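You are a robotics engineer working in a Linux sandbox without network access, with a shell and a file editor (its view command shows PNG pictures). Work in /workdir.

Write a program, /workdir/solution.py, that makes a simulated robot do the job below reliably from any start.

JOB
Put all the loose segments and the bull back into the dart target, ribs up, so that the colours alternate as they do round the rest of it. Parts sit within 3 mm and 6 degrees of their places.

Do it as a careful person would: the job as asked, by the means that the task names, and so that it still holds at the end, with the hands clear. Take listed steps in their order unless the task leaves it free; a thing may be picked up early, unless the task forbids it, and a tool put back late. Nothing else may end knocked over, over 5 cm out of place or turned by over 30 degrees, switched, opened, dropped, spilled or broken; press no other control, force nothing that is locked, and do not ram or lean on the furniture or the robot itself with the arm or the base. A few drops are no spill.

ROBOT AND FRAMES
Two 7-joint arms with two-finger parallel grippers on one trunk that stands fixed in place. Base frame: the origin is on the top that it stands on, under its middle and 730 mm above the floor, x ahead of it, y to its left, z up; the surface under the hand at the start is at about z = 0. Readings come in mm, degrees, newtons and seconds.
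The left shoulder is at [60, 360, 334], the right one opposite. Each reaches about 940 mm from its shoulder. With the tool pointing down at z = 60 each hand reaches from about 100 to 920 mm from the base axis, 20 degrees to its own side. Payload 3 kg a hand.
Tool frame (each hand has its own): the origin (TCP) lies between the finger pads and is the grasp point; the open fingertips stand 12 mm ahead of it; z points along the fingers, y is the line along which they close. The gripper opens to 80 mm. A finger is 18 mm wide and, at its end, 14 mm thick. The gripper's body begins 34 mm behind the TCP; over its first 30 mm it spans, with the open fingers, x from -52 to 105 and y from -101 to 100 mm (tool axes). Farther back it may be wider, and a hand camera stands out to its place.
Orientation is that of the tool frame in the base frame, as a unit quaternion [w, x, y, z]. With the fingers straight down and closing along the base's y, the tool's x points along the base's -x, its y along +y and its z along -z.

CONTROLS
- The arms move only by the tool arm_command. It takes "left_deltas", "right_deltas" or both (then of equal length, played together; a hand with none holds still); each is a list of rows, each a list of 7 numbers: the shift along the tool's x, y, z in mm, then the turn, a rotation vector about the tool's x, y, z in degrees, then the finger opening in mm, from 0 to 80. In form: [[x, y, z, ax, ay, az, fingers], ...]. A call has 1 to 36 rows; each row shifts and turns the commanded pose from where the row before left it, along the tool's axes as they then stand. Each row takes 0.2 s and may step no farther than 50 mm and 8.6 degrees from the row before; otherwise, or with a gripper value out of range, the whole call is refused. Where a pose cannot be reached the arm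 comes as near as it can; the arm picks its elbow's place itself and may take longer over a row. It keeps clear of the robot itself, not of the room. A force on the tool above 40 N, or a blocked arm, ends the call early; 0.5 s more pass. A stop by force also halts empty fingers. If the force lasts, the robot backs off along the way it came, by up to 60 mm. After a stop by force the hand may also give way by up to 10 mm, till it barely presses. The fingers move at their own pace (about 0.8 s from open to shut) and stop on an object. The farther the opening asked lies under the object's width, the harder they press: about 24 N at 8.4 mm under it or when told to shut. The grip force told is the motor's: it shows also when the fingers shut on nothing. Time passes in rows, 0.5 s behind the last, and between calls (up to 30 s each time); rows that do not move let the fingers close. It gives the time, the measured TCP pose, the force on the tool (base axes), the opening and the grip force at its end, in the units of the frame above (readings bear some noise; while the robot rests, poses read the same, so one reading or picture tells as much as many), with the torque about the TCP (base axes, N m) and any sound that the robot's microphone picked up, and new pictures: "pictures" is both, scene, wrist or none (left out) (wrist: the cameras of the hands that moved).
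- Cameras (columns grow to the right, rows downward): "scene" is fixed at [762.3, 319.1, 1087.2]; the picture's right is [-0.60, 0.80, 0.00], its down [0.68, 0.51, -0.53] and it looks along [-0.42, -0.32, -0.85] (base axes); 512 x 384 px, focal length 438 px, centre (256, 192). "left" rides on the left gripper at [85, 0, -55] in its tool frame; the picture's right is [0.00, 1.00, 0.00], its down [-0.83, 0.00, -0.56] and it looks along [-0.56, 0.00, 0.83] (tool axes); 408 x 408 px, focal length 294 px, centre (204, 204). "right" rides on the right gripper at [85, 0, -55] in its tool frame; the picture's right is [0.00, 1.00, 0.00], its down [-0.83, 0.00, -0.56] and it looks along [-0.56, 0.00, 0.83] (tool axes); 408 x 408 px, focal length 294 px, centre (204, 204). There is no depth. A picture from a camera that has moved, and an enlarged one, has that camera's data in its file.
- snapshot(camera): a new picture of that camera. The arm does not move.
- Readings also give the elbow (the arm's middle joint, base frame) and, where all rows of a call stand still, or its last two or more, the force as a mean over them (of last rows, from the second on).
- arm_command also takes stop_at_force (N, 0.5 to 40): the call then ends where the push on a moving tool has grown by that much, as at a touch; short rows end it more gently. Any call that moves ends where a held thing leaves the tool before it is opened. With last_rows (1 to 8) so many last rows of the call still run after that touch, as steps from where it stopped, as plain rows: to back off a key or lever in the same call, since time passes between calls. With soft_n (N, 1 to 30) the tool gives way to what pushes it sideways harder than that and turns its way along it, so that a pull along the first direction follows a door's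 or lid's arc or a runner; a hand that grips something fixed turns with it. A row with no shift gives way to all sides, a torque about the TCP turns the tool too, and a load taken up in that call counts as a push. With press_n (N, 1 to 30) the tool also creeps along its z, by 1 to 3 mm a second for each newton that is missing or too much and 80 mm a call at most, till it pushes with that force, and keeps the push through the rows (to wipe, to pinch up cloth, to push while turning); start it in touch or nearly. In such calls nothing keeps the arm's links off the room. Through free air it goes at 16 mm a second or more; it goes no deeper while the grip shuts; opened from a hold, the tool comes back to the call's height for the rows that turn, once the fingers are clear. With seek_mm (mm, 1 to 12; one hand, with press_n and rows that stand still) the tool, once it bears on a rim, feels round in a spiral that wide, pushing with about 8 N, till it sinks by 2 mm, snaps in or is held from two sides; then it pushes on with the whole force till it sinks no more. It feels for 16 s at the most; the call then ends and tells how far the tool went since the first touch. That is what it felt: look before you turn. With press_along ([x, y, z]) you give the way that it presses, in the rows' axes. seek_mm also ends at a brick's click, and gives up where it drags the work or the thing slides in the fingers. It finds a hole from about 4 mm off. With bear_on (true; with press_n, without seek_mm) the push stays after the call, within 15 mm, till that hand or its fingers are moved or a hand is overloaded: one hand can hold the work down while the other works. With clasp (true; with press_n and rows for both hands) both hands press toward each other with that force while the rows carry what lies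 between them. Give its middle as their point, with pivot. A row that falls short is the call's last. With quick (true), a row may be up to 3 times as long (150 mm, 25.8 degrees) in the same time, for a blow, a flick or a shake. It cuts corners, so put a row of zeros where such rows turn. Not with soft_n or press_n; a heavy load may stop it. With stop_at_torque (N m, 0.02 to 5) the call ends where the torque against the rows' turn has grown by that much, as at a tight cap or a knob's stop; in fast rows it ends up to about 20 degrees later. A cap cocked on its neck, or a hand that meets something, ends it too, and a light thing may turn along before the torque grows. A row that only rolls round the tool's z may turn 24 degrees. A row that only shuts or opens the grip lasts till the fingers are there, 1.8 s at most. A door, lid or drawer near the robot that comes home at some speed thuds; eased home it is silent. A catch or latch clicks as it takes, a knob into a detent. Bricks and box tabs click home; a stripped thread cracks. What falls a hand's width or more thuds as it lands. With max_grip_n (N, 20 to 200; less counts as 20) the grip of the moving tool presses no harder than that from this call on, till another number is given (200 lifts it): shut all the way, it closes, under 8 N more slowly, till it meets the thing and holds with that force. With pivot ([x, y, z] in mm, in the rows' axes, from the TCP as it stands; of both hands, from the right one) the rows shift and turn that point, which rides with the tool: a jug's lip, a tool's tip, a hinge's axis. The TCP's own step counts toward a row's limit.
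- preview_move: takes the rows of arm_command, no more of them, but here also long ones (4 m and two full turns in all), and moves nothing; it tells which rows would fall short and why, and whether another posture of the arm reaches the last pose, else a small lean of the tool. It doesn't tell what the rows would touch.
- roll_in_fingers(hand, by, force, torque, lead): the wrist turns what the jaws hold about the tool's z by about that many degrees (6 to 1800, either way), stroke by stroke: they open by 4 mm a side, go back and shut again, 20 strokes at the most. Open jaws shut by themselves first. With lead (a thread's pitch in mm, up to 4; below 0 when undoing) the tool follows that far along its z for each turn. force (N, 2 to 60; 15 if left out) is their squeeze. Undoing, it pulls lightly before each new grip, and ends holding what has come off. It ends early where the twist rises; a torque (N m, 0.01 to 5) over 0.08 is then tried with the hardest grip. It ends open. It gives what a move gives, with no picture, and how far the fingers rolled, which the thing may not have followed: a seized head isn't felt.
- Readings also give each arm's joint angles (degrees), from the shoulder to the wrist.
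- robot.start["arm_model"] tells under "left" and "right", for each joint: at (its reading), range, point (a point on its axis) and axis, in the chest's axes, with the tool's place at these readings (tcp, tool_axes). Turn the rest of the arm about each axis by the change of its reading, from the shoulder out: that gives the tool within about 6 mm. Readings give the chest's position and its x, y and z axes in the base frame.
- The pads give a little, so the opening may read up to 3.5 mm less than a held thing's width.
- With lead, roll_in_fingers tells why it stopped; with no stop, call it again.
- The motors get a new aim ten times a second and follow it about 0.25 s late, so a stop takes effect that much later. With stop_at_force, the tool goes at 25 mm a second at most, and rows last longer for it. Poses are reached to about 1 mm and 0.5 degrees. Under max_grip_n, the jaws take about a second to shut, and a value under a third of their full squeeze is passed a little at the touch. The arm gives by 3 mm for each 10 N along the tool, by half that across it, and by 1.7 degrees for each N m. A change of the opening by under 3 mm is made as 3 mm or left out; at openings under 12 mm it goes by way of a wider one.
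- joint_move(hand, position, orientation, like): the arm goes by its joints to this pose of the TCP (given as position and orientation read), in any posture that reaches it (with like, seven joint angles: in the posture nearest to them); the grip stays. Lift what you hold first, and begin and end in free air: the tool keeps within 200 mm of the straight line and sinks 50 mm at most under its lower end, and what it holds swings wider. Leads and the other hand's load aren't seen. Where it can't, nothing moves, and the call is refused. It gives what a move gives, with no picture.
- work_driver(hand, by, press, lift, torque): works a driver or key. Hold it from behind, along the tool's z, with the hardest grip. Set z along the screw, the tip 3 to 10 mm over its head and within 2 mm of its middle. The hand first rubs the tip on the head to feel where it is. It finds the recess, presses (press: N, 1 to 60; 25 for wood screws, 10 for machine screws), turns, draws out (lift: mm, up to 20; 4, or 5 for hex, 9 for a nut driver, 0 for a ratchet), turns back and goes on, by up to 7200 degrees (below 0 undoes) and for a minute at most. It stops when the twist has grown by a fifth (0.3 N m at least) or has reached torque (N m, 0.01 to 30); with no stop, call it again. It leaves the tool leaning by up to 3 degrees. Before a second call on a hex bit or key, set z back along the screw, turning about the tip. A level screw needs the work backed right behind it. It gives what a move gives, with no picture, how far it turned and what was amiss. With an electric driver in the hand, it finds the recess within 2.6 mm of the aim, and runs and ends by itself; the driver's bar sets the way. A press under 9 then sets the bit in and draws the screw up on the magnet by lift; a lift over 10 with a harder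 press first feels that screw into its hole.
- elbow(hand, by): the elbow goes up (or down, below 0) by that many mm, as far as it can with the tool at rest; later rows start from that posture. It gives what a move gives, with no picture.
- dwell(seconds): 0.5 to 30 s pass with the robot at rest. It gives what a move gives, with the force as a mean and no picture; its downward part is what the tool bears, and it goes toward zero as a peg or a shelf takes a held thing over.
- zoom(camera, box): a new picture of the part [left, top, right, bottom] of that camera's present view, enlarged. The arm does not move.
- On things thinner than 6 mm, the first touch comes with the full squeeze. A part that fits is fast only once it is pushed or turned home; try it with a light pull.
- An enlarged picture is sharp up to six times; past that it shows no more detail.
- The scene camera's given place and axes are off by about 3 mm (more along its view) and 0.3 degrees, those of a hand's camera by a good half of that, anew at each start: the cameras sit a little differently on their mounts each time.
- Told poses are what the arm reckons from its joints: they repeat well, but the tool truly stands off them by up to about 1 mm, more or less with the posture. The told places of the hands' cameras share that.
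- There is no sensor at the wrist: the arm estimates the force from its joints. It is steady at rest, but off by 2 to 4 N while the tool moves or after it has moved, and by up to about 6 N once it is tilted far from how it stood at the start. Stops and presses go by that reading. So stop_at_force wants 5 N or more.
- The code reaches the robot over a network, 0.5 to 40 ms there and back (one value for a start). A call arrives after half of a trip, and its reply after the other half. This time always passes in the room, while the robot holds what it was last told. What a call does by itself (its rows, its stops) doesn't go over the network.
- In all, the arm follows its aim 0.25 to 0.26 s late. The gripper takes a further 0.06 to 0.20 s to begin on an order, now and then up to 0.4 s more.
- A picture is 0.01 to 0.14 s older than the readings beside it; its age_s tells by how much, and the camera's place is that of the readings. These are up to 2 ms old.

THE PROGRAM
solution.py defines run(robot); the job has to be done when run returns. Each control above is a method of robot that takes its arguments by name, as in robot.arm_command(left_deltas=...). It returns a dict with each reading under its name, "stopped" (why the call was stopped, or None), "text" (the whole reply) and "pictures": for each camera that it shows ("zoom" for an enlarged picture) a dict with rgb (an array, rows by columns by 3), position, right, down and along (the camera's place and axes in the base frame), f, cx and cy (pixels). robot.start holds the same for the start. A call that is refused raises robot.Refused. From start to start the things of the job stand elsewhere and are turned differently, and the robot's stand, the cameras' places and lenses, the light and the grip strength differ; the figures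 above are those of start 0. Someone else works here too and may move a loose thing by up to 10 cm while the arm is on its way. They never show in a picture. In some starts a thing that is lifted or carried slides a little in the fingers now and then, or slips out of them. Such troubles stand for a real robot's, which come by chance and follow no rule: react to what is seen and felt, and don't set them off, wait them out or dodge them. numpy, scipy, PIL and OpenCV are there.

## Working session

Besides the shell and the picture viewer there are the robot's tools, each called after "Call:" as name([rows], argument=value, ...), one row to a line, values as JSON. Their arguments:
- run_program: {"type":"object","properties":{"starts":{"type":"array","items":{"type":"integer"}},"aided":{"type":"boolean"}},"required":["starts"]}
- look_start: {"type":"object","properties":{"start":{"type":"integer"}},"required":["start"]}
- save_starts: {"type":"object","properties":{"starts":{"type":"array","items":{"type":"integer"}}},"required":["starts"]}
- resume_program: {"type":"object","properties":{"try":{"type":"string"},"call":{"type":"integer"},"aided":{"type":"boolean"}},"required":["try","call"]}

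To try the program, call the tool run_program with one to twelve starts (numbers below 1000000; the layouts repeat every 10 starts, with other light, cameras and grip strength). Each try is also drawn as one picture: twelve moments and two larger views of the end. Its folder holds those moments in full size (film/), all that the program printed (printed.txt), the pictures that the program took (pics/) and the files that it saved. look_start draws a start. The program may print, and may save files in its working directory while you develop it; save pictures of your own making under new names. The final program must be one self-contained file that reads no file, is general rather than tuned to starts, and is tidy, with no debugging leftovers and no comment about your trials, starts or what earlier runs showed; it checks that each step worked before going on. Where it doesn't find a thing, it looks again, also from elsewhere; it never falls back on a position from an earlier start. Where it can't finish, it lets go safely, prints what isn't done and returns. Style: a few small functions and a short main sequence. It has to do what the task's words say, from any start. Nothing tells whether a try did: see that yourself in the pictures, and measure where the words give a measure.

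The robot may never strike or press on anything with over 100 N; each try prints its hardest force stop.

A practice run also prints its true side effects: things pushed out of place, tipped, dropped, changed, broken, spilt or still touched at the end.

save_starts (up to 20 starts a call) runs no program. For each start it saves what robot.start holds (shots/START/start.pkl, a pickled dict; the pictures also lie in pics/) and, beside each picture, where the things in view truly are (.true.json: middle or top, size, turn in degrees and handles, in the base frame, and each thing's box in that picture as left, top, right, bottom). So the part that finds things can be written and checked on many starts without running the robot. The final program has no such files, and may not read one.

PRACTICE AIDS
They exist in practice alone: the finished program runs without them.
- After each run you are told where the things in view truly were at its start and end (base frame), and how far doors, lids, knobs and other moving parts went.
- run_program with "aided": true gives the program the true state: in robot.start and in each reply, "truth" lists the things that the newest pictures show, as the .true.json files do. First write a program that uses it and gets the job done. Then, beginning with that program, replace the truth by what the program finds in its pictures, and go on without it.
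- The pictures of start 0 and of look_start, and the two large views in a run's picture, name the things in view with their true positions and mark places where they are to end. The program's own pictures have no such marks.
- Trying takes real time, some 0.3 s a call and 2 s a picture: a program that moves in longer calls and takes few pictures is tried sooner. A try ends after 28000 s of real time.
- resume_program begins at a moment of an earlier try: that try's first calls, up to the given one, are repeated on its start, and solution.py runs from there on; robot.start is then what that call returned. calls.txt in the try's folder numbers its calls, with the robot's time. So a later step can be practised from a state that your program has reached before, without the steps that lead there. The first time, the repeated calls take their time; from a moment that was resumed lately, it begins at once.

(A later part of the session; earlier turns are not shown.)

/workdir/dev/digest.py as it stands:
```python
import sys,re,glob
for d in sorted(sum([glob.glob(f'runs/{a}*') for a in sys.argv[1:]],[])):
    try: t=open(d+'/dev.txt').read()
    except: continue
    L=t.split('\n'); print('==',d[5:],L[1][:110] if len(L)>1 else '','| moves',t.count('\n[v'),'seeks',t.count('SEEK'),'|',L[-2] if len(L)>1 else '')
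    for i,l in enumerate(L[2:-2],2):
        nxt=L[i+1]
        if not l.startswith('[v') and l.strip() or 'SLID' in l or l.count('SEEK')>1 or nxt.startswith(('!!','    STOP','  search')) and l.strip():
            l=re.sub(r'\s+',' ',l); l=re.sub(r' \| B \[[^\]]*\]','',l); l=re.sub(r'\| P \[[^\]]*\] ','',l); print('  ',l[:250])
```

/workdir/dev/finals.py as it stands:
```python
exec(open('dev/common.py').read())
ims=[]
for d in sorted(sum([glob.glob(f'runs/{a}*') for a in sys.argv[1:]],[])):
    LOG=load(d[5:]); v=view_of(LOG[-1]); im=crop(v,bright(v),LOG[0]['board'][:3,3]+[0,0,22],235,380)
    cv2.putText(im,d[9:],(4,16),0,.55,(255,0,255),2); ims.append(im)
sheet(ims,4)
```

Call:
run_program(starts=[50,51,52,53,54,57,58,59,65,66])

```text
start 50: the program ran to its end; ended at 908 s after 571 calls; force stops 0; side effects: none; picture: runs/031_start50/film.png
truly, at the start (base frame, mm): narrow segment middle [393.0, 293.0, 13.0], turned -33.0 degrees; short ring segment middle [527.0, -621.0, 13.0], turned 63.0 degrees; wide segment middle [138.0, 152.0, 13.0], turned 94.0 degrees; long ring segment middle [309.0, 91.0, 13.0], turned 7.0 degrees; narrow segment middle [373.0, -590.0, 13.0], turned 116.0 degrees; short ring segment middle [146.0, -476.0, 13.0], turned 172.0 degrees; wide segment middle [515.0, -446.0, 13.0], turned -132.0 degrees; long ring segment middle [239.0, -439.0, 13.0], turned -22.0 degrees; narrow segment middle [531.0, 67.0, 13.0], turned 116.0 degrees; short ring segment middle [433.0, 195.0, 13.0], turned -78.0 degrees; wide segment middle [320.0, -684.0, 13.0], turned -115.0 degrees; long ring segment middle [405.0, -503.0, 13.0], turned 34.0 degrees; narrow segment middle [232.0, 299.0, 13.0], turned -44.0 degrees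; short ring segment middle [240.0, 117.0, 13.0], turned 70.0 degrees; long ring segment middle [516.0, 135.0, 13.0], turned -174.0 degrees; bull ring middle [569.0, -536.0, 13.0], turned 28.0 degrees
truly, at the end (base frame, mm): narrow segment middle [343.0, -161.0, 21.0], turned 63.0 degrees; short ring segment middle [298.0, -138.0, 21.0], turned 63.0 degrees; wide segment middle [251.0, -213.0, 21.0], turned 99.0 degrees; long ring segment middle [215.0, -220.0, 21.0], turned 99.0 degrees; narrow segment middle [336.0, -180.0, 21.0], turned 81.0 degrees; short ring segment middle [298.0, -242.0, 21.0], turned 117.0 degrees; wide segment middle [251.0, -167.0, 21.0], turned 81.0 degrees; long ring segment middle [234.0, -275.0, 21.0], turned 117.0 degrees; narrow segment middle [336.0, -200.0, 21.0], turned 99.0 degrees; short ring segment middle [287.0, -207.0, 21.0], turned 100.0 degrees; wide segment middle [266.0, -122.0, 21.0], turned 63.0 degrees; long ring segment middle [234.0, -105.0, 21.0], turned 63.0 degrees; narrow segment middle [342.0, -220.0, 21.0], turned 117.0 degrees; short ring segment middle [287.0, -173.0, 21.0], turned 81.0 degrees; wide segment middle [266.0, -258.0, 21.0], turned 117.0 degrees; long ring segment middle [216.0, -161.0, 21.0], turned 81.0 degrees

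start 51: the program ran to its end; ended at 1127 s after 677 calls; force stops 2, the hardest at 40 N; side effects: none; picture: runs/031_start51/film.png
truly, at the start (base frame, mm): narrow segment middle [339.0, 291.0, 13.0], turned -95.0 degrees; short ring segment middle [496.0, -574.0, 13.0], turned -92.0 degrees; long ring segment middle [288.0, 127.0, 13.0], turned -20.0 degrees; narrow segment middle [278.0, -505.0, 13.0], turned 83.0 degrees; short ring segment middle [257.0, -449.0, 13.0], turned 178.0 degrees; wide segment middle [433.0, -430.0, 13.0], turned -103.0 degrees; long ring segment middle [94.0, -483.0, 13.0], turned -32.0 degrees; narrow segment middle [375.0, 144.0, 13.0], turned -85.0 degrees; short ring segment middle [202.0, 250.0, 13.0], turned -101.0 degrees; wide segment middle [318.0, -578.0, 13.0], turned -70.0 degrees; long ring segment middle [329.0, -434.0, 13.0], turned -54.0 degrees; narrow segment middle [57.0, 197.0, 13.0], turned -69.0 degrees; short ring segment middle [172.0, 184.0, 13.0], turned 46.0 degrees; wide segment middle [113.0, -563.0, 13.0], turned 76.0 degrees; long ring segment middle [465.0, 200.0, 13.0], turned -38.0 degrees; bull ring middle [207.0, -703.0, 13.0], turned -92.0 degrees
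truly, at the end (base frame, mm): narrow segment middle [293.0, -111.0, 21.0], turned 63.0 degrees; short ring segment middle [248.0, -88.0, 21.0], turned 63.0 degrees; wide segment middle [201.0, -164.0, 21.0], turned 99.0 degrees; long ring segment middle [183.0, -55.0, 21.0], turned 63.0 degrees; narrow segment middle [286.0, -130.0, 21.0], turned 81.0 degrees; short ring segment middle [248.0, -192.0, 21.0], turned 118.0 degrees; wide segment middle [201.0, -116.0, 21.0], turned 81.0 degrees; long ring segment middle [184.0, -224.0, 21.0], turned 117.0 degrees; narrow segment middle [287.0, -150.0, 21.0], turned 99.0 degrees; short ring segment middle [237.0, -158.0, 21.0], turned 98.0 degrees; wide segment middle [215.0, -72.0, 21.0], turned 63.0 degrees; long ring segment middle [166.0, -169.0, 21.0], turned 99.0 degrees; narrow segment middle [293.0, -170.0, 21.0], turned 117.0 degrees; short ring segment middle [237.0, -122.0, 21.0], turned 81.0 degrees; wide segment middle [215.0, -208.0, 21.0], turned 117.0 degrees; long ring segment middle [165.0, -110.0, 21.0], turned 81.0 degrees

start 52: the program ran to its end; ended at 1157 s after 697 calls; force stops 0; side effects: none; picture: runs/031_start52/film.png
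truly, at the start (base frame, mm): narrow segment middle [241.0, 186.0, 13.0], turned 95.0 degrees; short ring segment middle [469.0, -639.0, 13.0], turned -28.0 degrees; wide segment middle [114.0, 153.0, 13.0], turned -159.0 degrees; long ring segment middle [309.0, 87.0, 13.0], turned 25.0 degrees; narrow segment middle [345.0, -554.0, 13.0], turned -86.0 degrees; short ring segment middle [251.0, -440.0, 13.0], turned -34.0 degrees; wide segment middle [530.0, -461.0, 13.0], turned -154.0 degrees; long ring segment middle [223.0, -519.0, 13.0], turned -5.0 degrees; narrow segment middle [551.0, 97.0, 13.0], turned -142.0 degrees; short ring segment middle [396.0, 211.0, 13.0], turned -73.0 degrees; wide segment middle [326.0, -640.0, 13.0], turned -46.0 degrees; long ring segment middle [387.0, -471.0, 13.0], turned 24.0 degrees; narrow segment middle [219.0, 304.0, 13.0], turned -68.0 degrees; short ring segment middle [107.0, 40.0, 13.0], turned 178.0 degrees; wide segment middle [186.0, -655.0, 13.0], turned -126.0 degrees; long ring segment middle [458.0, 59.0, 13.0], turned -8.0 degrees
truly, at the end (base frame, mm): wide segment middle [251.0, -214.0, 21.0], turned 99.0 degrees; long ring segment middle [216.0, -219.0, 21.0], turned 99.0 degrees; narrow segment middle [337.0, -180.0, 21.0], turned 81.0 degrees; short ring segment middle [298.0, -242.0, 21.0], turned 118.0 degrees; wide segment middle [251.0, -166.0, 21.0], turned 81.0 degrees; narrow segment middle [336.0, -200.0, 21.0], turned 99.0 degrees; short ring segment middle [287.0, -208.0, 21.0], turned 100.0 degrees; narrow segment middle [342.0, -220.0, 21.0], turned 117.0 degrees; short ring segment middle [287.0, -172.0, 21.0], turned 80.0 degrees; wide segment middle [265.0, -258.0, 21.0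], turned 117.0 degrees; long ring segment middle [216.0, -161.0, 21.0], turned 81.0 degrees
black wide segment at 523, -466: the fingers don't get down to the part

start 53: the program ran to its end; ended at 1191 s after 681 calls; force stops 0; side effects: none; picture: runs/031_start53/film.png
truly, at the start (base frame, mm): narrow segment middle [192.0, 190.0, 13.0], turned -82.0 degrees; short ring segment middle [452.0, -508.0, 13.0], turned -172.0 degrees; wide segment middle [74.0, 155.0, 13.0], turned -177.0 degrees; long ring segment middle [290.0, 141.0, 13.0], turned -4.0 degrees; narrow segment middle [296.0, -516.0, 13.0], turned -165.0 degrees; short ring segment middle [202.0, -412.0, 13.0], turned -90.0 degrees; wide segment middle [400.0, -446.0, 13.0], turned -78.0 degrees; long ring segment middle [204.0, -514.0, 13.0], turned -9.0 degrees; narrow segment middle [398.0, 132.0, 13.0], turned -81.0 degrees; short ring segment middle [284.0, 220.0, 13.0], turned -109.0 degrees; wide segment middle [284.0, -624.0, 13.0], turned 38.0 degrees; long ring segment middle [274.0, -394.0, 13.0], turned 46.0 degrees; narrow segment middle [261.0, 316.0, 13.0], turned -55.0 degrees; short ring segment middle [168.0, 91.0, 13.0], turned 113.0 degrees; wide segment middle [194.0, -628.0, 13.0], turned 58.0 degrees; long ring segment middle [348.0, 209.0, 13.0], turned 14.0 degrees
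truly, at the end (base frame, mm): narrow segment middle [292.0, -110.0, 21.0], turned 63.0 degrees; short ring segment middle [248.0, -88.0, 21.0], turned 62.0 degrees; wide segment middle [201.0, -163.0, 21.0], turned 99.0 degrees; long ring segment middle [183.0, -55.0, 21.0], turned 63.0 degrees; narrow segment middle [286.0, -130.0, 21.0], turned 81.0 degrees; short ring segment middle [249.0, -192.0, 21.0], turned 117.0 degrees; wide segment middle [201.0, -116.0, 21.0], turned 81.0 degrees; long ring segment middle [183.0, -225.0, 21.0], turned 116.0 degrees; narrow segment middle [286.0, -150.0, 21.0], turned 99.0 degrees; short ring segment middle [237.0, -157.0, 21.0], turned 99.0 degrees; wide segment middle [216.0, -71.0, 21.0], turned 63.0 degrees; long ring segment middle [165.0, -169.0, 21.0], turned 99.0 degrees; narrow segment middle [293.0, -169.0, 21.0], turned 117.0 degrees; short ring segment middle [237.0, -122.0, 21.0], turned 80.0 degrees; wide segment middle [216.0, -208.0, 21.0], turned 117.0 degrees; long ring segment middle [166.0, -111.0, 21.0], turned 81.0 degrees
green long ring segment at 163, -165: the part isn't home
not done: green long ring segment at 163, -165

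start 54: the program ran to its end; ended at 1023 s after 612 calls; force stops 0; side effects: none; picture: runs/031_start54/film.png
truly, at the start (base frame, mm): narrow segment middle [415.0, 265.0, 13.0], turned -103.0 degrees; short ring segment middle [544.0, -658.0, 13.0], turned -40.0 degrees; wide segment middle [116.0, 31.0, 13.0], turned -45.0 degrees; long ring segment middle [338.0, 85.0, 13.0], turned -11.0 degrees; narrow segment middle [369.0, -549.0, 13.0], turned 60.0 degrees; short ring segment middle [310.0, -438.0, 13.0], turned -176.0 degrees; wide segment middle [467.0, -544.0, 13.0], turned -119.0 degrees; long ring segment middle [276.0, -570.0, 13.0], turned -18.0 degrees; narrow segment middle [434.0, 73.0, 13.0], turned -99.0 degrees; short ring segment middle [261.0, 134.0, 13.0], turned 103.0 degrees; wide segment middle [323.0, -657.0, 13.0], turned -92.0 degrees; long ring segment middle [200.0, -415.0, 13.0], turned -9.0 degrees; narrow segment middle [104.0, 218.0, 13.0], turned -90.0 degrees; short ring segment middle [189.0, -12.0, 13.0], turned 40.0 degrees; wide segment middle [82.0, -546.0, 13.0], turned -55.0 degrees; long ring segment middle [486.0, 166.0, 13.0], turned 36.0 degrees
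truly, at the end (base frame, mm): narrow segment middle [343.0, -160.0, 21.0], turned 63.0 degrees; short ring segment middle [298.0, -138.0, 21.0], turned 63.0 degrees; wide segment middle [251.0, -213.0, 21.0], turned 99.0 degrees; long ring segment middle [234.0, -106.0, 21.0], turned 63.0 degrees; narrow segment middle [336.0, -179.0, 21.0], turned 81.0 degrees; short ring segment middle [287.0, -172.0, 21.0], turned 81.0 degrees; wide segment middle [251.0, -167.0, 21.0], turned 81.0 degrees; long ring segment middle [233.0, -275.0, 21.0], turned 117.0 degrees; narrow segment middle [336.0, -200.0, 21.0], turned 99.0 degrees; short ring segment middle [287.0, -208.0, 21.0], turned 99.0 degrees; wide segment middle [266.0, -121.0, 21.0], turned 63.0 degrees; long ring segment middle [216.0, -219.0, 21.0], turned 98.0 degrees; narrow segment middle [342.0, -219.0, 21.0], turned 117.0 degrees; short ring segment middle [298.0, -242.0, 21.0], turned 116.0 degrees; wide segment middle [266.0, -259.0, 21.0], turned 117.0 degrees; long ring segment middle [214.0, -160.0, 21.0], turned 83.0 degrees

start 57: the program ran to its end; ended at 1465 s after 848 calls; force stops 0; side effects: none; picture: runs/031_start57/film.png
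truly, at the start (base frame, mm): narrow segment middle [361.0, 248.0, 13.0], turned -95.0 degrees; short ring segment middle [540.0, -551.0, 13.0], turned 30.0 degrees; wide segment middle [61.0, 221.0, 13.0], turned -133.0 degrees; long ring segment middle [253.0, 53.0, 13.0], turned 29.0 degrees; narrow segment middle [327.0, -575.0, 13.0], turned 62.0 degrees; short ring segment middle [128.0, -485.0, 13.0], turned -128.0 degrees; wide segment middle [495.0, -429.0, 13.0], turned -68.0 degrees; long ring segment middle [182.0, -583.0, 13.0], turned -26.0 degrees; narrow segment middle [444.0, 83.0, 13.0], turned -104.0 degrees; short ring segment middle [248.0, 166.0, 13.0], turned -76.0 degrees; wide segment middle [289.0, -668.0, 13.0], turned -42.0 degrees; long ring segment middle [385.0, -461.0, 13.0], turned 21.0 degrees; narrow segment middle [46.0, 116.0, 13.0], turned -84.0 degrees; short ring segment middle [98.0, 43.0, 13.0], turned 63.0 degrees; wide segment middle [179.0, -670.0, 13.0], turned 128.0 degrees; long ring segment middle [473.0, 156.0, 13.0], turned -11.0 degrees
truly, at the end (base frame, mm): narrow segment middle [287.0, -200.0, 21.0], turned 99.0 degrees; short ring segment middle [248.0, -138.0, 21.0], turned 63.0 degrees; wide segment middle [201.0, -214.0, 21.0], turned 99.0 degrees; long ring segment middle [166.0, -219.0, 21.0], turned 99.0 degrees; narrow segment middle [286.0, -180.0, 21.0], turned 81.0 degrees; short ring segment middle [248.0, -242.0, 21.0], turned 116.0 degrees; wide segment middle [201.0, -167.0, 21.0], turned 81.0 degrees; long ring segment middle [184.0, -275.0, 21.0], turned 117.0 degrees; narrow segment middle [293.0, -161.0, 21.0], turned 63.0 degrees; short ring segment middle [237.0, -207.0, 21.0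], turned 99.0 degrees; wide segment middle [216.0, -121.0, 21.0], turned 63.0 degrees; long ring segment middle [184.0, -105.0, 21.0], turned 64.0 degrees; narrow segment middle [292.0, -219.0, 21.0], turned 117.0 degrees; short ring segment middle [237.0, -172.0, 21.0], turned 81.0 degrees; wide segment middle [215.0, -258.0, 21.0], turned 117.0 degrees; long ring segment middle [166.0, -161.0, 21.0], turned 81.0 degrees
yellow narrow segment at 457, 80: the part slipped out
red short ring segment at 98, 45: the part slipped out
red short ring segment at 447, 80: the part slipped out

start 58: the program ran to its end; ended at 1057 s after 633 calls; force stops 0; side effects: none; picture: runs/031_start58/film.png
truly, at the start (base frame, mm): narrow segment middle [246.0, 267.0, 13.0], turned -92.0 degrees; short ring segment middle [433.0, -577.0, 13.0], turned -100.0 degrees; wide segment middle [98.0, 238.0, 13.0], turned -66.0 degrees; long ring segment middle [287.0, 207.0, 13.0], turned -23.0 degrees; narrow segment middle [308.0, -424.0, 13.0], turned 81.0 degrees; short ring segment middle [178.0, -285.0, 13.0], turned -35.0 degrees; wide segment middle [466.0, -384.0, 13.0], turned 47.0 degrees; long ring segment middle [145.0, -445.0, 13.0], turned -8.0 degrees; narrow segment middle [413.0, 203.0, 13.0], turned -144.0 degrees; short ring segment middle [414.0, 286.0, 13.0], turned -82.0 degrees; wide segment middle [366.0, -545.0, 13.0], turned 9.0 degrees; long ring segment middle [238.0, -353.0, 13.0], turned 40.0 degrees; narrow segment middle [275.0, 405.0, 13.0], turned -105.0 degrees; wide segment middle [185.0, -542.0, 13.0], turned 140.0 degrees; long ring segment middle [499.0, 266.0, 13.0], turned -28.0 degrees; bull ring middle [482.0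, -472.0, 13.0], turned -9.0 degrees
truly, at the end (base frame, mm): narrow segment middle [335.0, -100.0, 21.0], turned 99.0 degrees; short ring segment middle [298.0, -38.0, 21.0], turned 63.0 degrees; wide segment middle [251.0, -114.0, 21.0], turned 99.0 degrees; long ring segment middle [233.0, -5.0, 21.0], turned 64.0 degrees; narrow segment middle [343.0, -120.0, 21.0], turned 117.0 degrees; short ring segment middle [298.0, -142.0, 21.0], turned 118.0 degrees; wide segment middle [252.0, -66.0, 21.0], turned 81.0 degrees; long ring segment middle [233.0, -176.0, 21.0], turned 117.0 degrees; narrow segment middle [342.0, -60.0, 21.0], turned 63.0 degrees; short ring segment middle [287.0, -108.0, 21.0], turned 99.0 degrees; wide segment middle [266.0, -21.0, 21.0], turned 63.0 degrees; long ring segment middle [214.0, -119.0, 21.0], turned 98.0 degrees; narrow segment middle [335.0, -80.0, 21.0], turned 81.0 degrees; short ring segment middle [287.0, -72.0, 21.0], turned 80.0 degrees; wide segment middle [265.0, -159.0, 21.0], turned 117.0 degrees; long ring segment middle [215.0, -61.0, 21.0], turned 81.0 degrees
red long ring segment at 499, 267: the part slipped out

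start 59: the program ran to its end; ended at 1162 s after 721 calls; force stops 0; side effects: none; picture: runs/031_start59/film.png
truly, at the start (base frame, mm): narrow segment middle [236.0, 143.0, 13.0], turned -77.0 degrees; short ring segment middle [634.0, -577.0, 13.0], turned -17.0 degrees; wide segment middle [145.0, 17.0, 13.0], turned 44.0 degrees; long ring segment middle [389.0, 93.0, 13.0], turned 20.0 degrees; narrow segment middle [379.0, -533.0, 13.0], turned 86.0 degrees; short ring segment middle [245.0, -474.0, 13.0], turned -78.0 degrees; wide segment middle [519.0, -445.0, 13.0], turned -166.0 degrees; long ring segment middle [206.0, -575.0, 13.0], turned 46.0 degrees; narrow segment middle [540.0, 45.0, 13.0], turned -33.0 degrees; short ring segment middle [332.0, 181.0, 13.0], turned -87.0 degrees; wide segment middle [287.0, -622.0, 13.0], turned -74.0 degrees; long ring segment middle [365.0, -458.0, 13.0], turned 19.0 degrees; narrow segment middle [231.0, 297.0, 13.0], turned 51.0 degrees; short ring segment middle [283.0, 52.0, 13.0], turned 87.0 degrees; wide segment middle [53.0, -600.0, 13.0], turned 130.0 degrees; long ring segment middle [454.0, 185.0, 13.0], turned -20.0 degrees
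truly, at the end (base frame, mm): narrow segment middle [342.0, -160.0, 21.0], turned 63.0 degrees; short ring segment middle [298.0, -138.0, 21.0], turned 63.0 degrees; wide segment middle [251.0, -213.0, 21.0], turned 99.0 degrees; long ring segment middle [233.0, -105.0, 21.0], turned 63.0 degrees; narrow segment middle [336.0, -180.0, 21.0], turned 81.0 degrees; short ring segment middle [287.0, -172.0, 21.0], turned 80.0 degrees; wide segment middle [251.0, -167.0, 21.0], turned 81.0 degrees; long ring segment middle [233.0, -275.0, 21.0], turned 117.0 degrees; narrow segment middle [337.0, -200.0, 21.0], turned 99.0 degrees; short ring segment middle [287.0, -208.0, 21.0], turned 99.0 degrees; wide segment middle [266.0, -122.0, 21.0], turned 63.0 degrees; long ring segment middle [215.0, -220.0, 21.0], turned 99.0 degrees; narrow segment middle [343.0, -219.0, 21.0], turned 117.0 degrees; short ring segment middle [298.0, -242.0, 21.0], turned 117.0 degrees; wide segment middle [265.0, -259.0, 21.0], turned 117.0 degrees; long ring segment middle [215.0, -161.0, 21.0], turned 81.0 degrees

start 65: the program ran to its end; ended at 1260 s after 731 calls; force stops 0; side effects: none; picture: runs/031_start65/film.png
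truly, at the start (base frame, mm): narrow segment middle [267.0, 609.0, 13.0], turned -85.0 degrees; short ring segment middle [463.0, -186.0, 13.0], turned 22.0 degrees; wide segment middle [161.0, 512.0, 13.0], turned 148.0 degrees; long ring segment middle [185.0, 388.0, 13.0], turned -5.0 degrees; narrow segment middle [340.0, -215.0, 13.0], turned -110.0 degrees; short ring segment middle [120.0, 10.0, 13.0], turned -67.0 degrees; wide segment middle [480.0, -79.0, 13.0], turned -26.0 degrees; long ring segment middle [211.0, -165.0, 13.0], turned 1.0 degrees; narrow segment middle [466.0, 479.0, 13.0], turned 178.0 degrees; short ring segment middle [282.0, 475.0, 13.0], turned -83.0 degrees; wide segment middle [180.0, -297.0, 13.0], turned -83.0 degrees; long ring segment middle [297.0, -92.0, 13.0], turned 18.0 degrees; narrow segment middle [106.0, 627.0, 13.0], turned -55.0 degrees; short ring segment middle [256.0, 404.0, 13.0], turned 105.0 degrees; wide segment middle [-22.0, -215.0, 13.0], turned -58.0 degrees; long ring segment middle [413.0, 541.0, 13.0], turned 98.0 degrees
truly, at the end (base frame, mm): narrow segment middle [292.0, 189.0, 21.0], turned 63.0 degrees; short ring segment middle [237.0, 142.0, 21.0], turned 100.0 degrees; wide segment middle [201.0, 137.0, 21.0], turned 99.0 degrees; long ring segment middle [181.0, 245.0, 21.0], turned 63.0 degrees; narrow segment middle [292.0, 130.0, 21.0], turned 117.0 degrees; short ring segment middle [237.0, 178.0, 21.0], turned 82.0 degrees; wide segment middle [216.0, 91.0, 21.0], turned 117.0 degrees; long ring segment middle [165.0, 189.0, 21.0], turned 81.0 degrees; narrow segment middle [286.0, 150.0, 21.0], turned 99.0 degrees; short ring segment middle [248.0, 212.0, 21.0], turned 64.0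 degrees; wide segment middle [216.0, 229.0, 21.0], turned 63.0 degrees; long ring segment middle [165.0, 131.0, 21.0], turned 98.0 degrees; narrow segment middle [286.0, 170.0, 21.0], turned 81.0 degrees; short ring segment middle [248.0, 108.0, 21.0], turned 118.0 degrees; wide segment middle [201.0, 184.0, 21.0], turned 81.0 degrees; long ring segment middle [184.0, 76.0, 21.0], turned 117.0 degrees
yellow narrow segment at 279, 610: the fingers don't hold the part

start 66: the program ran to its end; ended at 1339 s after 799 calls; force stops 0; side effects: none; picture: runs/031_start66/film.png
truly, at the start (base frame, mm): narrow segment middle [414.0, 298.0, 13.0], turned -109.0 degrees; short ring segment middle [490.0, -569.0, 13.0], turned -12.0 degrees; wide segment middle [168.0, 164.0, 13.0], turned 23.0 degrees; long ring segment middle [332.0, 94.0, 13.0], turned -8.0 degrees; narrow segment middle [334.0, -545.0, 13.0], turned -45.0 degrees; short ring segment middle [177.0, -340.0, 13.0], turned 75.0 degrees; wide segment middle [485.0, -480.0, 13.0], turned -67.0 degrees; long ring segment middle [230.0, -544.0, 13.0], turned 5.0 degrees; narrow segment middle [510.0, 93.0, 13.0], turned -93.0 degrees; short ring segment middle [260.0, 99.0, 13.0], turned 150.0 degrees; wide segment middle [333.0, -632.0, 13.0], turned -76.0 degrees; long ring segment middle [279.0, -464.0, 13.0], turned 3.0 degrees; narrow segment middle [204.0, 298.0, 13.0], turned -105.0 degrees; short ring segment middle [121.0, 71.0, 13.0], turned 17.0 degrees; wide segment middle [121.0, -524.0, 13.0], turned 52.0 degrees; long ring segment middle [477.0, 198.0, 13.0], turned -36.0 degrees
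truly, at the end (base frame, mm): narrow segment middle [342.0, -161.0, 21.0], turned 63.0 degrees; short ring segment middle [298.0, -138.0, 21.0], turned 63.0 degrees; wide segment middle [251.0, -213.0, 21.0], turned 99.0 degrees; long ring segment middle [233.0, -105.0, 21.0], turned 62.0 degrees; narrow segment middle [336.0, -180.0, 21.0], turned 81.0 degrees; short ring segment middle [298.0, -242.0, 21.0], turned 117.0 degrees; wide segment middle [251.0, -166.0, 21.0], turned 81.0 degrees; long ring segment middle [234.0, -275.0, 21.0], turned 117.0 degrees; narrow segment middle [337.0, -200.0, 21.0], turned 99.0 degrees; short ring segment middle [287.0, -208.0, 21.0], turned 99.0 degrees; wide segment middle [266.0, -122.0, 21.0], turned 63.0 degrees; long ring segment middle [215.0, -219.0, 21.0], turned 98.0 degrees; narrow segment middle [342.0, -219.0, 21.0], turned 117.0 degrees; short ring segment middle [287.0, -172.0, 21.0], turned 81.0 degrees; wide segment middle [266.0, -258.0, 21.0], turned 117.0 degrees; long ring segment middle [215.0, -161.0, 21.0], turned 81.0 degrees
yellow wide segment at 333, -633: the part slipped out
red short ring segment at 176, -341: joint_move was refused: it found no way there; nothing moved
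red short ring segment at 176, -340: joint_move was refused: it found no way there; nothing moved
```

```bash
cd /workdir; python dev/digest.py 031_start5[1237] 031_start66 | cut -c1-240 | grep -v "^    locate"; python dev/finals.py 031
```

```text
== 031_start51 survey 10 views 19 parts 4 blocks ['black narrow segment at 143, -46 0.32'] | moves 26 seeks 2 | wall 738 cpu 134 robot 1127
   [v16 t134 c88] yellow narrow segment at 385, 145 l y90 l0>0 w24/36 c0.9 -> [ 274.6 -151.7] refit [0. 0. 0.] .11 .11 .22 .13
    search yellow narrow segment at 385, 145 c 94 v 17
    inspect [439.8 114.9 22. ] True v 23 [435.3 111.6 13. ] x,z [9.9 1.4 0. ] [ 0. 0. 10.]
   [v34 t325 c198] red long ring segment at 464, 201 l y0 l0>0 w20/32 c0.0 -> [ 164.5 -110.2] refit [ 1.1 -1.7 0.1] .77 .13 .33 .14 T0.6 w19.2 0.79 T0.2
    STOP 372 call 221 stopped in row 6 (left hand): the force on the tool passed its limit at 40 N (the readings are from after the stop); the commanded pose is now the measured one [ 163.5 -111.8 46.2] 0.0
    T6.1
   [v46 t498 c302] green short ring segment at 497, -574 r y90 l13>13 w8/20 c1.9 -> [247.8 -87.5] refit [ 0.2 -1.2 -0.4] .85 .32 .50 .33 T-0.8 w7.3 0.72 T1.7
    STOP 532 call 324 stopped in row 5 (right hand): the force on the tool passed its limit at 40 N (the readings are from after the stop); the commanded pose is now the measured one [247.7 -87.5 48.1] 0.0
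    T6.4
   [v73 t912 c556] black narrow segment at 143, -46 l y93 l-21>-22 w24/54 c13.9 -> [461.4 200. ] RELAY refit [ 0. -0. -0.] .12 .20 .22 .23
    search black narrow segment at 143, -46 c 559 v 74
    inspect [149.2 -32.3 22. ] False v 80 x,z [-3.6 -9.3 0. ] [ 0. 0. 10.]
== 031_start52 survey 17 views 18 parts 4 blocks ['black wide segment at 526, -467 0.33'] | moves 27 seeks 4 | wall 746 cpu 130 robot 1157
   [v18 t94 c67] black wide segment at 523, -466 r y0 l26>26 w8/20 c4.7 -> [ 249.1 -165.7] refit [-0. 0.4 0.6] .57 .45 .35 .39 T9.0
   !! black wide segment at 523, -466: the fingers don't get down to the part
    search black wide segment at 523, -466 c 75 v 19
    inspect [ 527. -464.1 22. ] True v 25 [ 530.5 -461.5 13. ] x,z [ 4.4 -9. 0. ] [ 0. 0. 10.]
   [v86 t1014 c625] black wide segment at 186, -655 r y180 l26>26 w47/60 c7.4 -> [540.4 89.4] RELAY refit [ 0. -0. 0.] .13 .10 .10 .18
    search black wide segment at 186, -655 c 632 v 87
    inspect [ 153.5 -699.7 22. ] True v 93 [ 152.4 -699. 13. ] x,z [ 4.5 -8.9 0. ] [ 0. 0. 10.]
== 031_start53 survey 10 views 18 parts 4 blocks [] | moves 22 seeks 3 | wall 850 cpu 205 robot 1191
   [v19 t178 c111] black narrow segment at 301, -523 r y270 l26>26 w24/36 c7.8 -> [ 273. -124.8] refit [ 3.6 -2.3 0.1] .93 .12 .23 .07 T0.1 w23.2 | P SLID [ 0.2 -0.7 -3.3 -0. 0.1 -0.5] 0.83 T0.4 T6.0
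   [v34 t375 c242] green long ring segment at 271, -386 l y270 l-13>-13 w8/20 c1.7 -> [ 162.5 -165.3] refit [-5.7 3.7 0.3] .79 .12 .36 .10 T-0.6 w7.3 0.66 T0.9 T0.5
   !! green long ring segment at 163, -165: the part isn't home
    search green long ring segment at 163, -165 c 274 v 37
    inspect [ 163.3 -168.3 22. ] True v 43 [ 164.1 -169.2 20.7] x,z [-9.9 -1.7 0.1] [-0. 0.6 10. ]
   [v75 t953 c582] red short ring segment at 293, 138 l y270 l13>13 w8/20 c2.5 -> [ 245.6 -188.8] refit [-0.4 -1.4 0.8] .87 .19 .46 .32 T0.5 w7.3 0.71 T0.5 T5.9
    search green long ring segment at 163, -170 c 613 v 79
    inspect [ 163.7 -168.1 22. ] True v 85 [ 163.9 -167.2 22.6] x,z [-9.9 -1.4 0.1] [ 0.2 -0.8 10. ]
    search green long ring segment at 163, -166 c 638 v 86
    inspect [ 163.6 -168.2 22. ] True v 92 [ 163.9 -167.3 22.3] x,z [-9.9 -1.4 -0.1] [ 0.1 -0.9 10. ]
    search green long ring segment at 163, -166 c 661 v 93
    inspect [ 163.8 -168.4 22. ] True v 99 [ 163.6 -167. 22.5] x,z [-9.9 -1.4 -0.1] [-0. -0.8 10. ]
   !! not done: green long ring segment at 163, -165
== 031_start57 survey 10 views 18 parts 4 blocks [] | moves 30 seeks 4 | wall 904 cpu 183 robot 1465
   [v16 t132 c89] yellow narrow segment at 456, 80 l y270 l0>0 w24/36 c0.3 -> [ 281.5 -155.1] refit [ 1.1 -0. -0. ] .91 .13 .21 .05 T0.4 w23.2 | P [-0.5 0. 0.2 0.4 0.2 0.2]
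    STOP 172 call 102 stopped (left hand): the held thing left the tool; the commanded pose is now the measured one [ 330.8 -110.7 78.9] 0.0
   !! yellow narrow segment at 457, 80: the part slipped out
    search yellow narrow segment at 331, -110 c 105 v 18
    inspect [349.8 -83.8 22. ] True v 24 [365.4 -71.2 46.7] x,z [-7.1 -7.1 0. ] [ 0.2 -0.1 10. ]
   [v24 t208 c128] yellow narrow segment at 357, -79 l y180 l2>2 w20/32 c2.4 -> [445.3 82.3] RELAY T0.3 T0.5 w19.1 T3.3
    search yellow narrow segment at 445, 82 c 145 v 24
    inspect [445.6 80.8 22. ] True v 30 [455. 76.3 13. ] x,z [-8.6 5.1 0. ] [ 0. 0. 10.]
   [v59 t681 c412] red short ring segment at 96, 45 r y270 l-34>-34 w16/28 c7.6 -> [445.3 82.3] RELAY refit [-1.6 -0.5 -1.6] .67 .16 .47 .32 T-0.1 w14.2
    STOP 719 call 426 stopped (right hand): the held thing left the tool; the commanded pose is now the measured one [270.2 117.4 64. ] 0.0
   !! red short ring segment at 98, 45: the part slipped out
    search red short ring segment at 260, 107 c 429 v 60
    inspect [296.6 116.6 22. ] True v 66 [298. 115.2 8.2] x,z [-0.1 0.2 10. ] [-4.1 -9.1 0.2]
   [v66 t750 c448] red short ring segment at 303, 127 l y315 l52>-34 w35/47 c7.9 -> [455.2 77.1] RELAY T0.7 T0.6 w33.9 T3.6
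    search red short ring segment at 455, 77 c 466 v 66
    inspect [456.2 77.1 22. ] True v 72 [457. 76.8 13. ] x,z [ 7.3 -6.9 0. ] [ 0. 0. 10.]
   [v100 t1272 c740] red short ring segment at 446, 81 l y270 l0>0 w8/20 c2.1 -> [ 247.2 -242. ] refit [ 0.2 -0.6 -0.1] .84 .19 .54 .16 T0.4 w7.0 | P [-0.5 0.1 0.3 -0.2 0.5 0.6]
    STOP 1301 call 756 stopped (left hand): the held thing left the tool; the commanded pose is now the measured one [393.7 -79.2 80.7] 0.0
   !! red short ring segment at 447, 80: the part slipped out
    search red short ring segment at 394, -79 c 759 v 102
    inspect [396.2 -51.3 22. ] True v 108 [394.1 -50.6 31.4] x,z [ 0. 0.2 -10. ] [-5.2 8.5 0.2]
   [v108 t1337 c780] red short ring segment at 401, -62 r y212 l38>-34 w33/46 c14.0 -> [446.5 79.9] RELAY T0.4 T0.2 w31.9 T1.5
    search red short ring segment at 447, 80 c 799 v 108
    inspect [449.3 81.9 22. ] True v 114 [450.7 82. 13. ] x,z [-8.6 -5.1 0. ] [ 0. 0. 10.]
== 031_start66 survey 26 views 18 parts 4 blocks [] | moves 27 seeks 3 | wall 831 cpu 180 robot 1339
   [v29 t187 c116] yellow wide segment at 333, -633 r y270 l-21>-21 w24/36 c2.2 -> [ 264.4 -122.8] refit [ 0.5 -0.5 -1. ] .91 .30 .41 .46 T-0.3 w23.1 | P [-0. 2.3 0.7 2. 0.2 1. ]
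    STOP 209 call 130 stopped (right hand): the held thing left the tool; the commanded pose is now the measured one [ 392.7 -283.5 84.5] 0.0
   !! yellow wide segment at 333, -633: the part slipped out
    search yellow wide segment at 393, -284 c 133 v 31
    inspect [ 394. -297. 22.] True v 37 [ 390.8 -297.6 46.7] x,z [-0.9 10. 0.1] [ 0.1 -0.1 10. ]
   [v37 t238 c151] yellow wide segment at 391, -297 r y90 l14>14 w52/64 c6.8 -> [ 485.4 -480.1] RELAY T0.7 T0.2 w51.7 T2.9
    search yellow wide segment at 485, -480 c 164 v 37
    inspect [ 484. -480.5 22. ] True v 43 [ 485.2 -480.7 13. ] x,z [4.9 8.7 0. ] [ 0. 0. 10.]
   [v46 t329 c200] yellow wide segment at 166, 164 r y0 l26>26 w8/20 c7.9 -> [ 249.7 -215.3] refit [-0.6 -0.9 0.4] .92 .43 .37 .52 T0.9 w6.9 | P SLID [ 0.7 -0. -4.4 0.1 -0.1 0.3] 0.69 T13.0 SEEK [-4.3 0.6 7.5] | P SLID [-5.2 0.4 0.3 0.3 11.
   [v97 t1034 c632] black wide segment at 499, 86 l y180 l0>0 w8/20 c0.1 -> [ 264.4 -260.4] refit [-1. -0.1 -0.1] .94 .37 .28 .35 T0.7 w7.1 0.77 T-0.4 T6.1
    search red short ring segment at 297, -244 c 665 v 101
    inspect [ 297.4 -243.6 22. ] False v 107 x,z [-8.9 -4.5 0. ] [ 0. 0. 10.]
    inspect [ 181. -336.6 22. ] True v 111 [ 176.5 -340.7 13. ] x,z [-9.7 2.5 0. ] [ 0. 0. 10.]
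   [v111 t1133 c700] red short ring segment at 176, -341 l y165 l-30>-30 w20/26 c26.9 -> [498.4 87.5] RELAY
   !! red short ring segment at 176, -341: joint_move was refused: it found no way there; nothing moved
    search red short ring segment at 176, -341 c 709 v 111
    inspect [ 178.4 -340.9 22. ] True v 115 [ 176.1 -340.6 13. ] x,z [-9.7 2.5 0. ] [ 0. 0. 10.]
   [v115 t1192 c722] red short ring segment at 176, -340 l y165 l-30>-30 w20/27 c37.9 -> [498.4 87.5] RELAY
   !! red short ring segment at 176, -340: joint_move was refused: it found no way there; nothing moved
    search red short ring segment at 176, -340 c 731 v 115
    inspect [ 177.6 -340.5 22. ] True v 119 [ 176.3 -340.8 13. ] x,z [-9.7 2.5 0. ] [ 0. 0. 10.]
```

View /workdir/runs/031_start52/film.png

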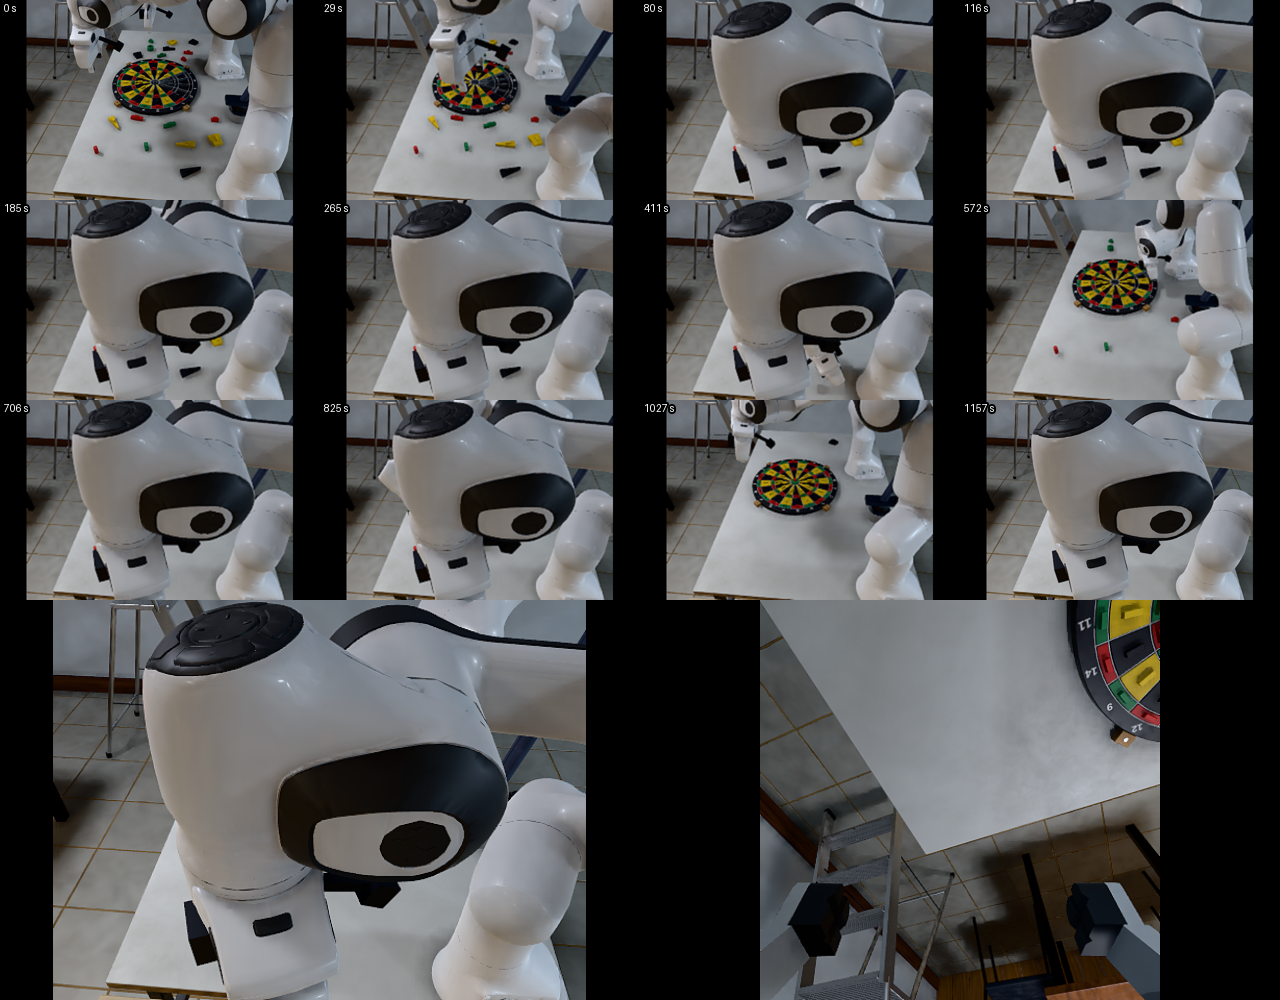

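```bash
cd /workdir; grep "v34 t375" runs/031_start53/dev.txt | cut -c1-400; awk '$1>=256 && $1<=274' runs/031_start53/calls_dev.txt | cut -c1-290 | sed 's/q \[[^]]*\]//'; echo; awk '$1>=214 && $1<=223' runs/031_start51/calls_dev.txt | cut -c1-290 | sed 's/q \[[^]]*\]//';  awk '$1>=319 && $1<=326' runs/031_start51/calls_dev.txt | cut -c1-290 | sed 's/q \[[^]]*\]//'
```

```text
[v34 t375 c242] green long ring segment at 271, -386 l y270 l-13>-13 w8/20 c1.7 -> [ 162.5 -165.3]  refit [-5.7  3.7  0.3] .79 .12 .36 .10 T-0.6 w7.3 | P [-0.3 -0.5  0.8 -0.2  0.7  0.8] | P [-0.1 -1.   0.5 -0.2  0.2  0.4] | B [ 1.  -2.   0.1] 0.66 T0.9 T0.5
256 397.6 l arm_command {} goal [ 273.  -392.2   78.7  159.9   68.4  -18.2] miss [-0.2 -0.1 -1.1] 0.2  F [1.1, -0.3, -1.6] w 7.3 
258 399.5 l joint_move {} goal [ 267.7 -312.9   85.4  136.5  103.8  -15.6] miss [-0.2  0.4 -0.1] 0.2  F [-2.3, -2.3, -0.9] w 7.3 
259 400.7 l joint_move {} goal [ 213.1 -249.1   86.   124.3  116.2  -12. ] miss [-0.2 -0.6  0.4] 0.4  F [0.2, -2.1, -1.7] w 7.3 
260 402.0 l joint_move {} goal [ 162.5 -165.    86.7  110.7  128.6  -12.6] miss [-0.3  0.5 -0.4] 0.3  F [-1.7, -1.7, -0.1] w 7.3 
262 403.0 l arm_command {} goal [ 164.2 -169.4   67.6  111.5  128.   -14.2] miss [-0.1 -0.3  0.1] 0.2  F [-0.7, -2.2, 0.8] w 7.3 
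263 407.9 l arm_command {'stop_at_force': 5} goal [ 164.2 -169.4   37.6  111.5  128.   -14.2] miss [-0.8  0.  11.2] 0.2  F [-1.3, 0.7, -0.4] w 7.3 stopped in row 22 (left hand): the force on the tool changed by as muc
264 410.8 l arm_command {'stop_at_force': 5} goal [ 164.2 -169.4   37.6  111.5  128.   -14.2] miss [0.2 0.3 0.9] 0.2  F [-3.2, -0.3, 1.1] w 7.3 
265 411.8 l arm_command {} goal [ 164.2 -169.4   37.6  111.5  128.   -14.2] miss [ 0.6 -0.2 -0.4] 0.2  F [-0.7, -2.0, 1.6] w 14.8 
266 412.5 l arm_command {} goal [ 164.8 -169.6   55.2  111.3  128.   -14.4] miss [1.1 0.1 0.3] 0.1  F [-2.1, -3.1, -2.4] w 14.8 
267 413.2 l arm_command {} goal [ 163.9 -168.2   56.7  110.2  129.   -12.6] miss [ 0.9 -0.2 -0.1] 0.4  F [0.8, -0.3, -0.5] w 14.8 
268 414.1 l arm_command {} goal [ 163.9 -168.2   56.7  110.2  129.   -12.6] miss [ 1.  -0.2 -0. ] 0.4  F [0.8, -0.2, -0.5] w 13.9 
269 414.9 l arm_command {} goal [ 163.9 -168.2   56.7  110.2  129.   -12.6] miss [ 1.  -0.2 -0.1] 0.4  F [0.8, -0.3, -0.3] w 13.9 
270 416.9 l arm_command {'stop_at_force': 5} goal [ 163.9 -168.2   41.7  110.2  129.   -12.6] miss [ 0.8 -0.2  0.6] 0.4  F [0.8, -3.1, -0.5] w 7.4 stopped in row 6 (left hand): the force on the tool changed by as much
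271 417.7 l arm_command {'stop_at_force': 5} goal [ 163.9 -168.2   41.7  110.2  129.   -12.6] miss [-0.3 -0.2  0.5] 0.2  F [0.1, -2.5, 0.0] w 7.3 
272 418.6 l arm_command {} goal [ 163.9 -168.2   41.7  110.2  129.   -12.6] miss [-0.1  0.   0.2] 0.5  F [-2.0, -0.6, -0.4] w 14.3 
273 419.7 l arm_command {} goal [ 163.8 -168.2  109.7  109.8  128.7  -12.3] miss [-0.3  0.4  0.2] 0.1  F [0.0, -2.1, -1.1] w 14.3 
274 421.0 l arm_command {} goal [ 163.8 -168.2  109.7  109.8  128.7  -12.3] miss [-0.3  0.3  0. ] 0.1  F [0.2, -2.1, -0.9] w 80.0 

215 360.5 l arm_command {} goal [ 164.  -110.6   67.   -13.9 -178.7   -0.2] miss [-0.1 -0.2 -0.3] 0.2  F [-2.9, -2.0, 0.1] w 19.2 
216 367.2 l arm_command {'stop_at_force': 5} goal [ 164.  -110.6   37.   -13.9 -178.7   -0.2] miss [-0.  -0.4  0.2] 0.3  F [-2.3, -1.2, 2.4] w 19.2 
217 368.1 l arm_command {} goal [ 164.  -110.6   37.   -13.9 -178.7   -0.2] miss [-0.  -0.4  0.1] 0.3  F [-2.4, -0.9, 1.4] w 26.2 
218 368.8 l arm_command {} goal [ 164.  -111.    55.1  -14.2 -178.9   -0.2] miss [-0.2  0.3  0.3] 0.0  F [-2.4, -0.8, -2.5] w 26.2 
219 369.6 l arm_command {} goal [ 163.5 -110.5   55.    14.3  179.4    0. ] miss [ 0.6 -0.   0.1] 0.2  F [-2.6, 0.0, -1.4] w 26.2 
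220 370.7 l arm_command {} goal [ 163.5 -110.5   55.    14.3  179.4    0. ] miss [-0.3 -0.6  0.4] 0.2  F [-2.4, -0.4, -1.7] w 0.0 
221 372.2 l arm_command {'stop_at_force': 5} goal [ 163.5 -110.5   40.    14.3  179.4    0. ] miss [ 0.  -1.3  6.2] 0.1  F [-2.5, -0.5, -0.2] w 0.0 stopped in row 6 (left hand): the force on the tool passed its limit a
222 373.3 l arm_command {'stop_at_force': 5} goal [ 163.5 -110.5   40.    14.3  179.4    0. ] miss [ 0.1 -1.4  6.1] 0.1  F [-2.8, -0.9, 0.0] w 0.0 stopped in row 3 (left hand): the force on the tool changed by as much
223 374.2 l arm_command {} goal [ 163.5 -110.5   85.    14.3  179.4    0. ] miss [-0.8  0.7 -0.4] 0.1  F [-1.1, -1.5, -2.0] w 0.0 
319 526.5 r arm_command {'stop_at_force': 5} goal [ 247.7  -87.6   39.4   88.2 -144.     9.6] miss [0.3 0.2 1.7] 0.1  F [-1.0, -1.4, -1.3] w 7.3 
320 528.0 r arm_command {} goal [ 247.7  -87.6   39.4   88.2 -144.     9.6] miss [0.3 0.2 1.7] 0.1  F [-1.1, -1.4, -1.3] w 14.3 
321 528.7 r arm_command {} goal [ 248.   -87.4   59.1   88.1 -144.     9.7] miss [-0.3 -0.1  1.7] 0.1  F [-1.8, -1.0, -1.1] w 14.3 
322 529.4 r arm_command {} goal [ 247.6  -87.8   56.7   87.8 -143.9   10. ] miss [0.2 0.6 1.9] 0.1  F [-2.7, -0.8, 0.2] w 14.3 
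323 530.3 r arm_command {} goal [ 247.6  -87.8   56.7   87.8 -143.9   10. ] miss [-0.2  0.1  1.9] 0.1  F [-2.7, -0.8, 0.2] w 0.0 
324 531.8 r arm_command {'stop_at_force': 5} goal [ 247.6  -87.8   41.7   87.8 -143.9   10. ] miss [0.1 0.3 6.4] 0.1  F [-0.5, 0.8, -0.3] w 0.0 stopped in row 5 (right hand): the force on the tool passed its limit 
325 532.8 r arm_command {'stop_at_force': 5} goal [ 247.6  -87.8   41.7   87.8 -143.9   10. ] miss [0.2 0.4 6.4] 0.1  F [-1.1, 0.6, -0.2] w 0.0 stopped in row 2 (right hand): the force on the tool changed by as muc
326 533.7 r arm_command {} goal [ 247.6  -87.8   86.7   87.8 -143.9   10. ] miss [-0.6 -0.1 -0.6] 0.1  F [-0.8, 0.1, -2.5] w 0.0 
```

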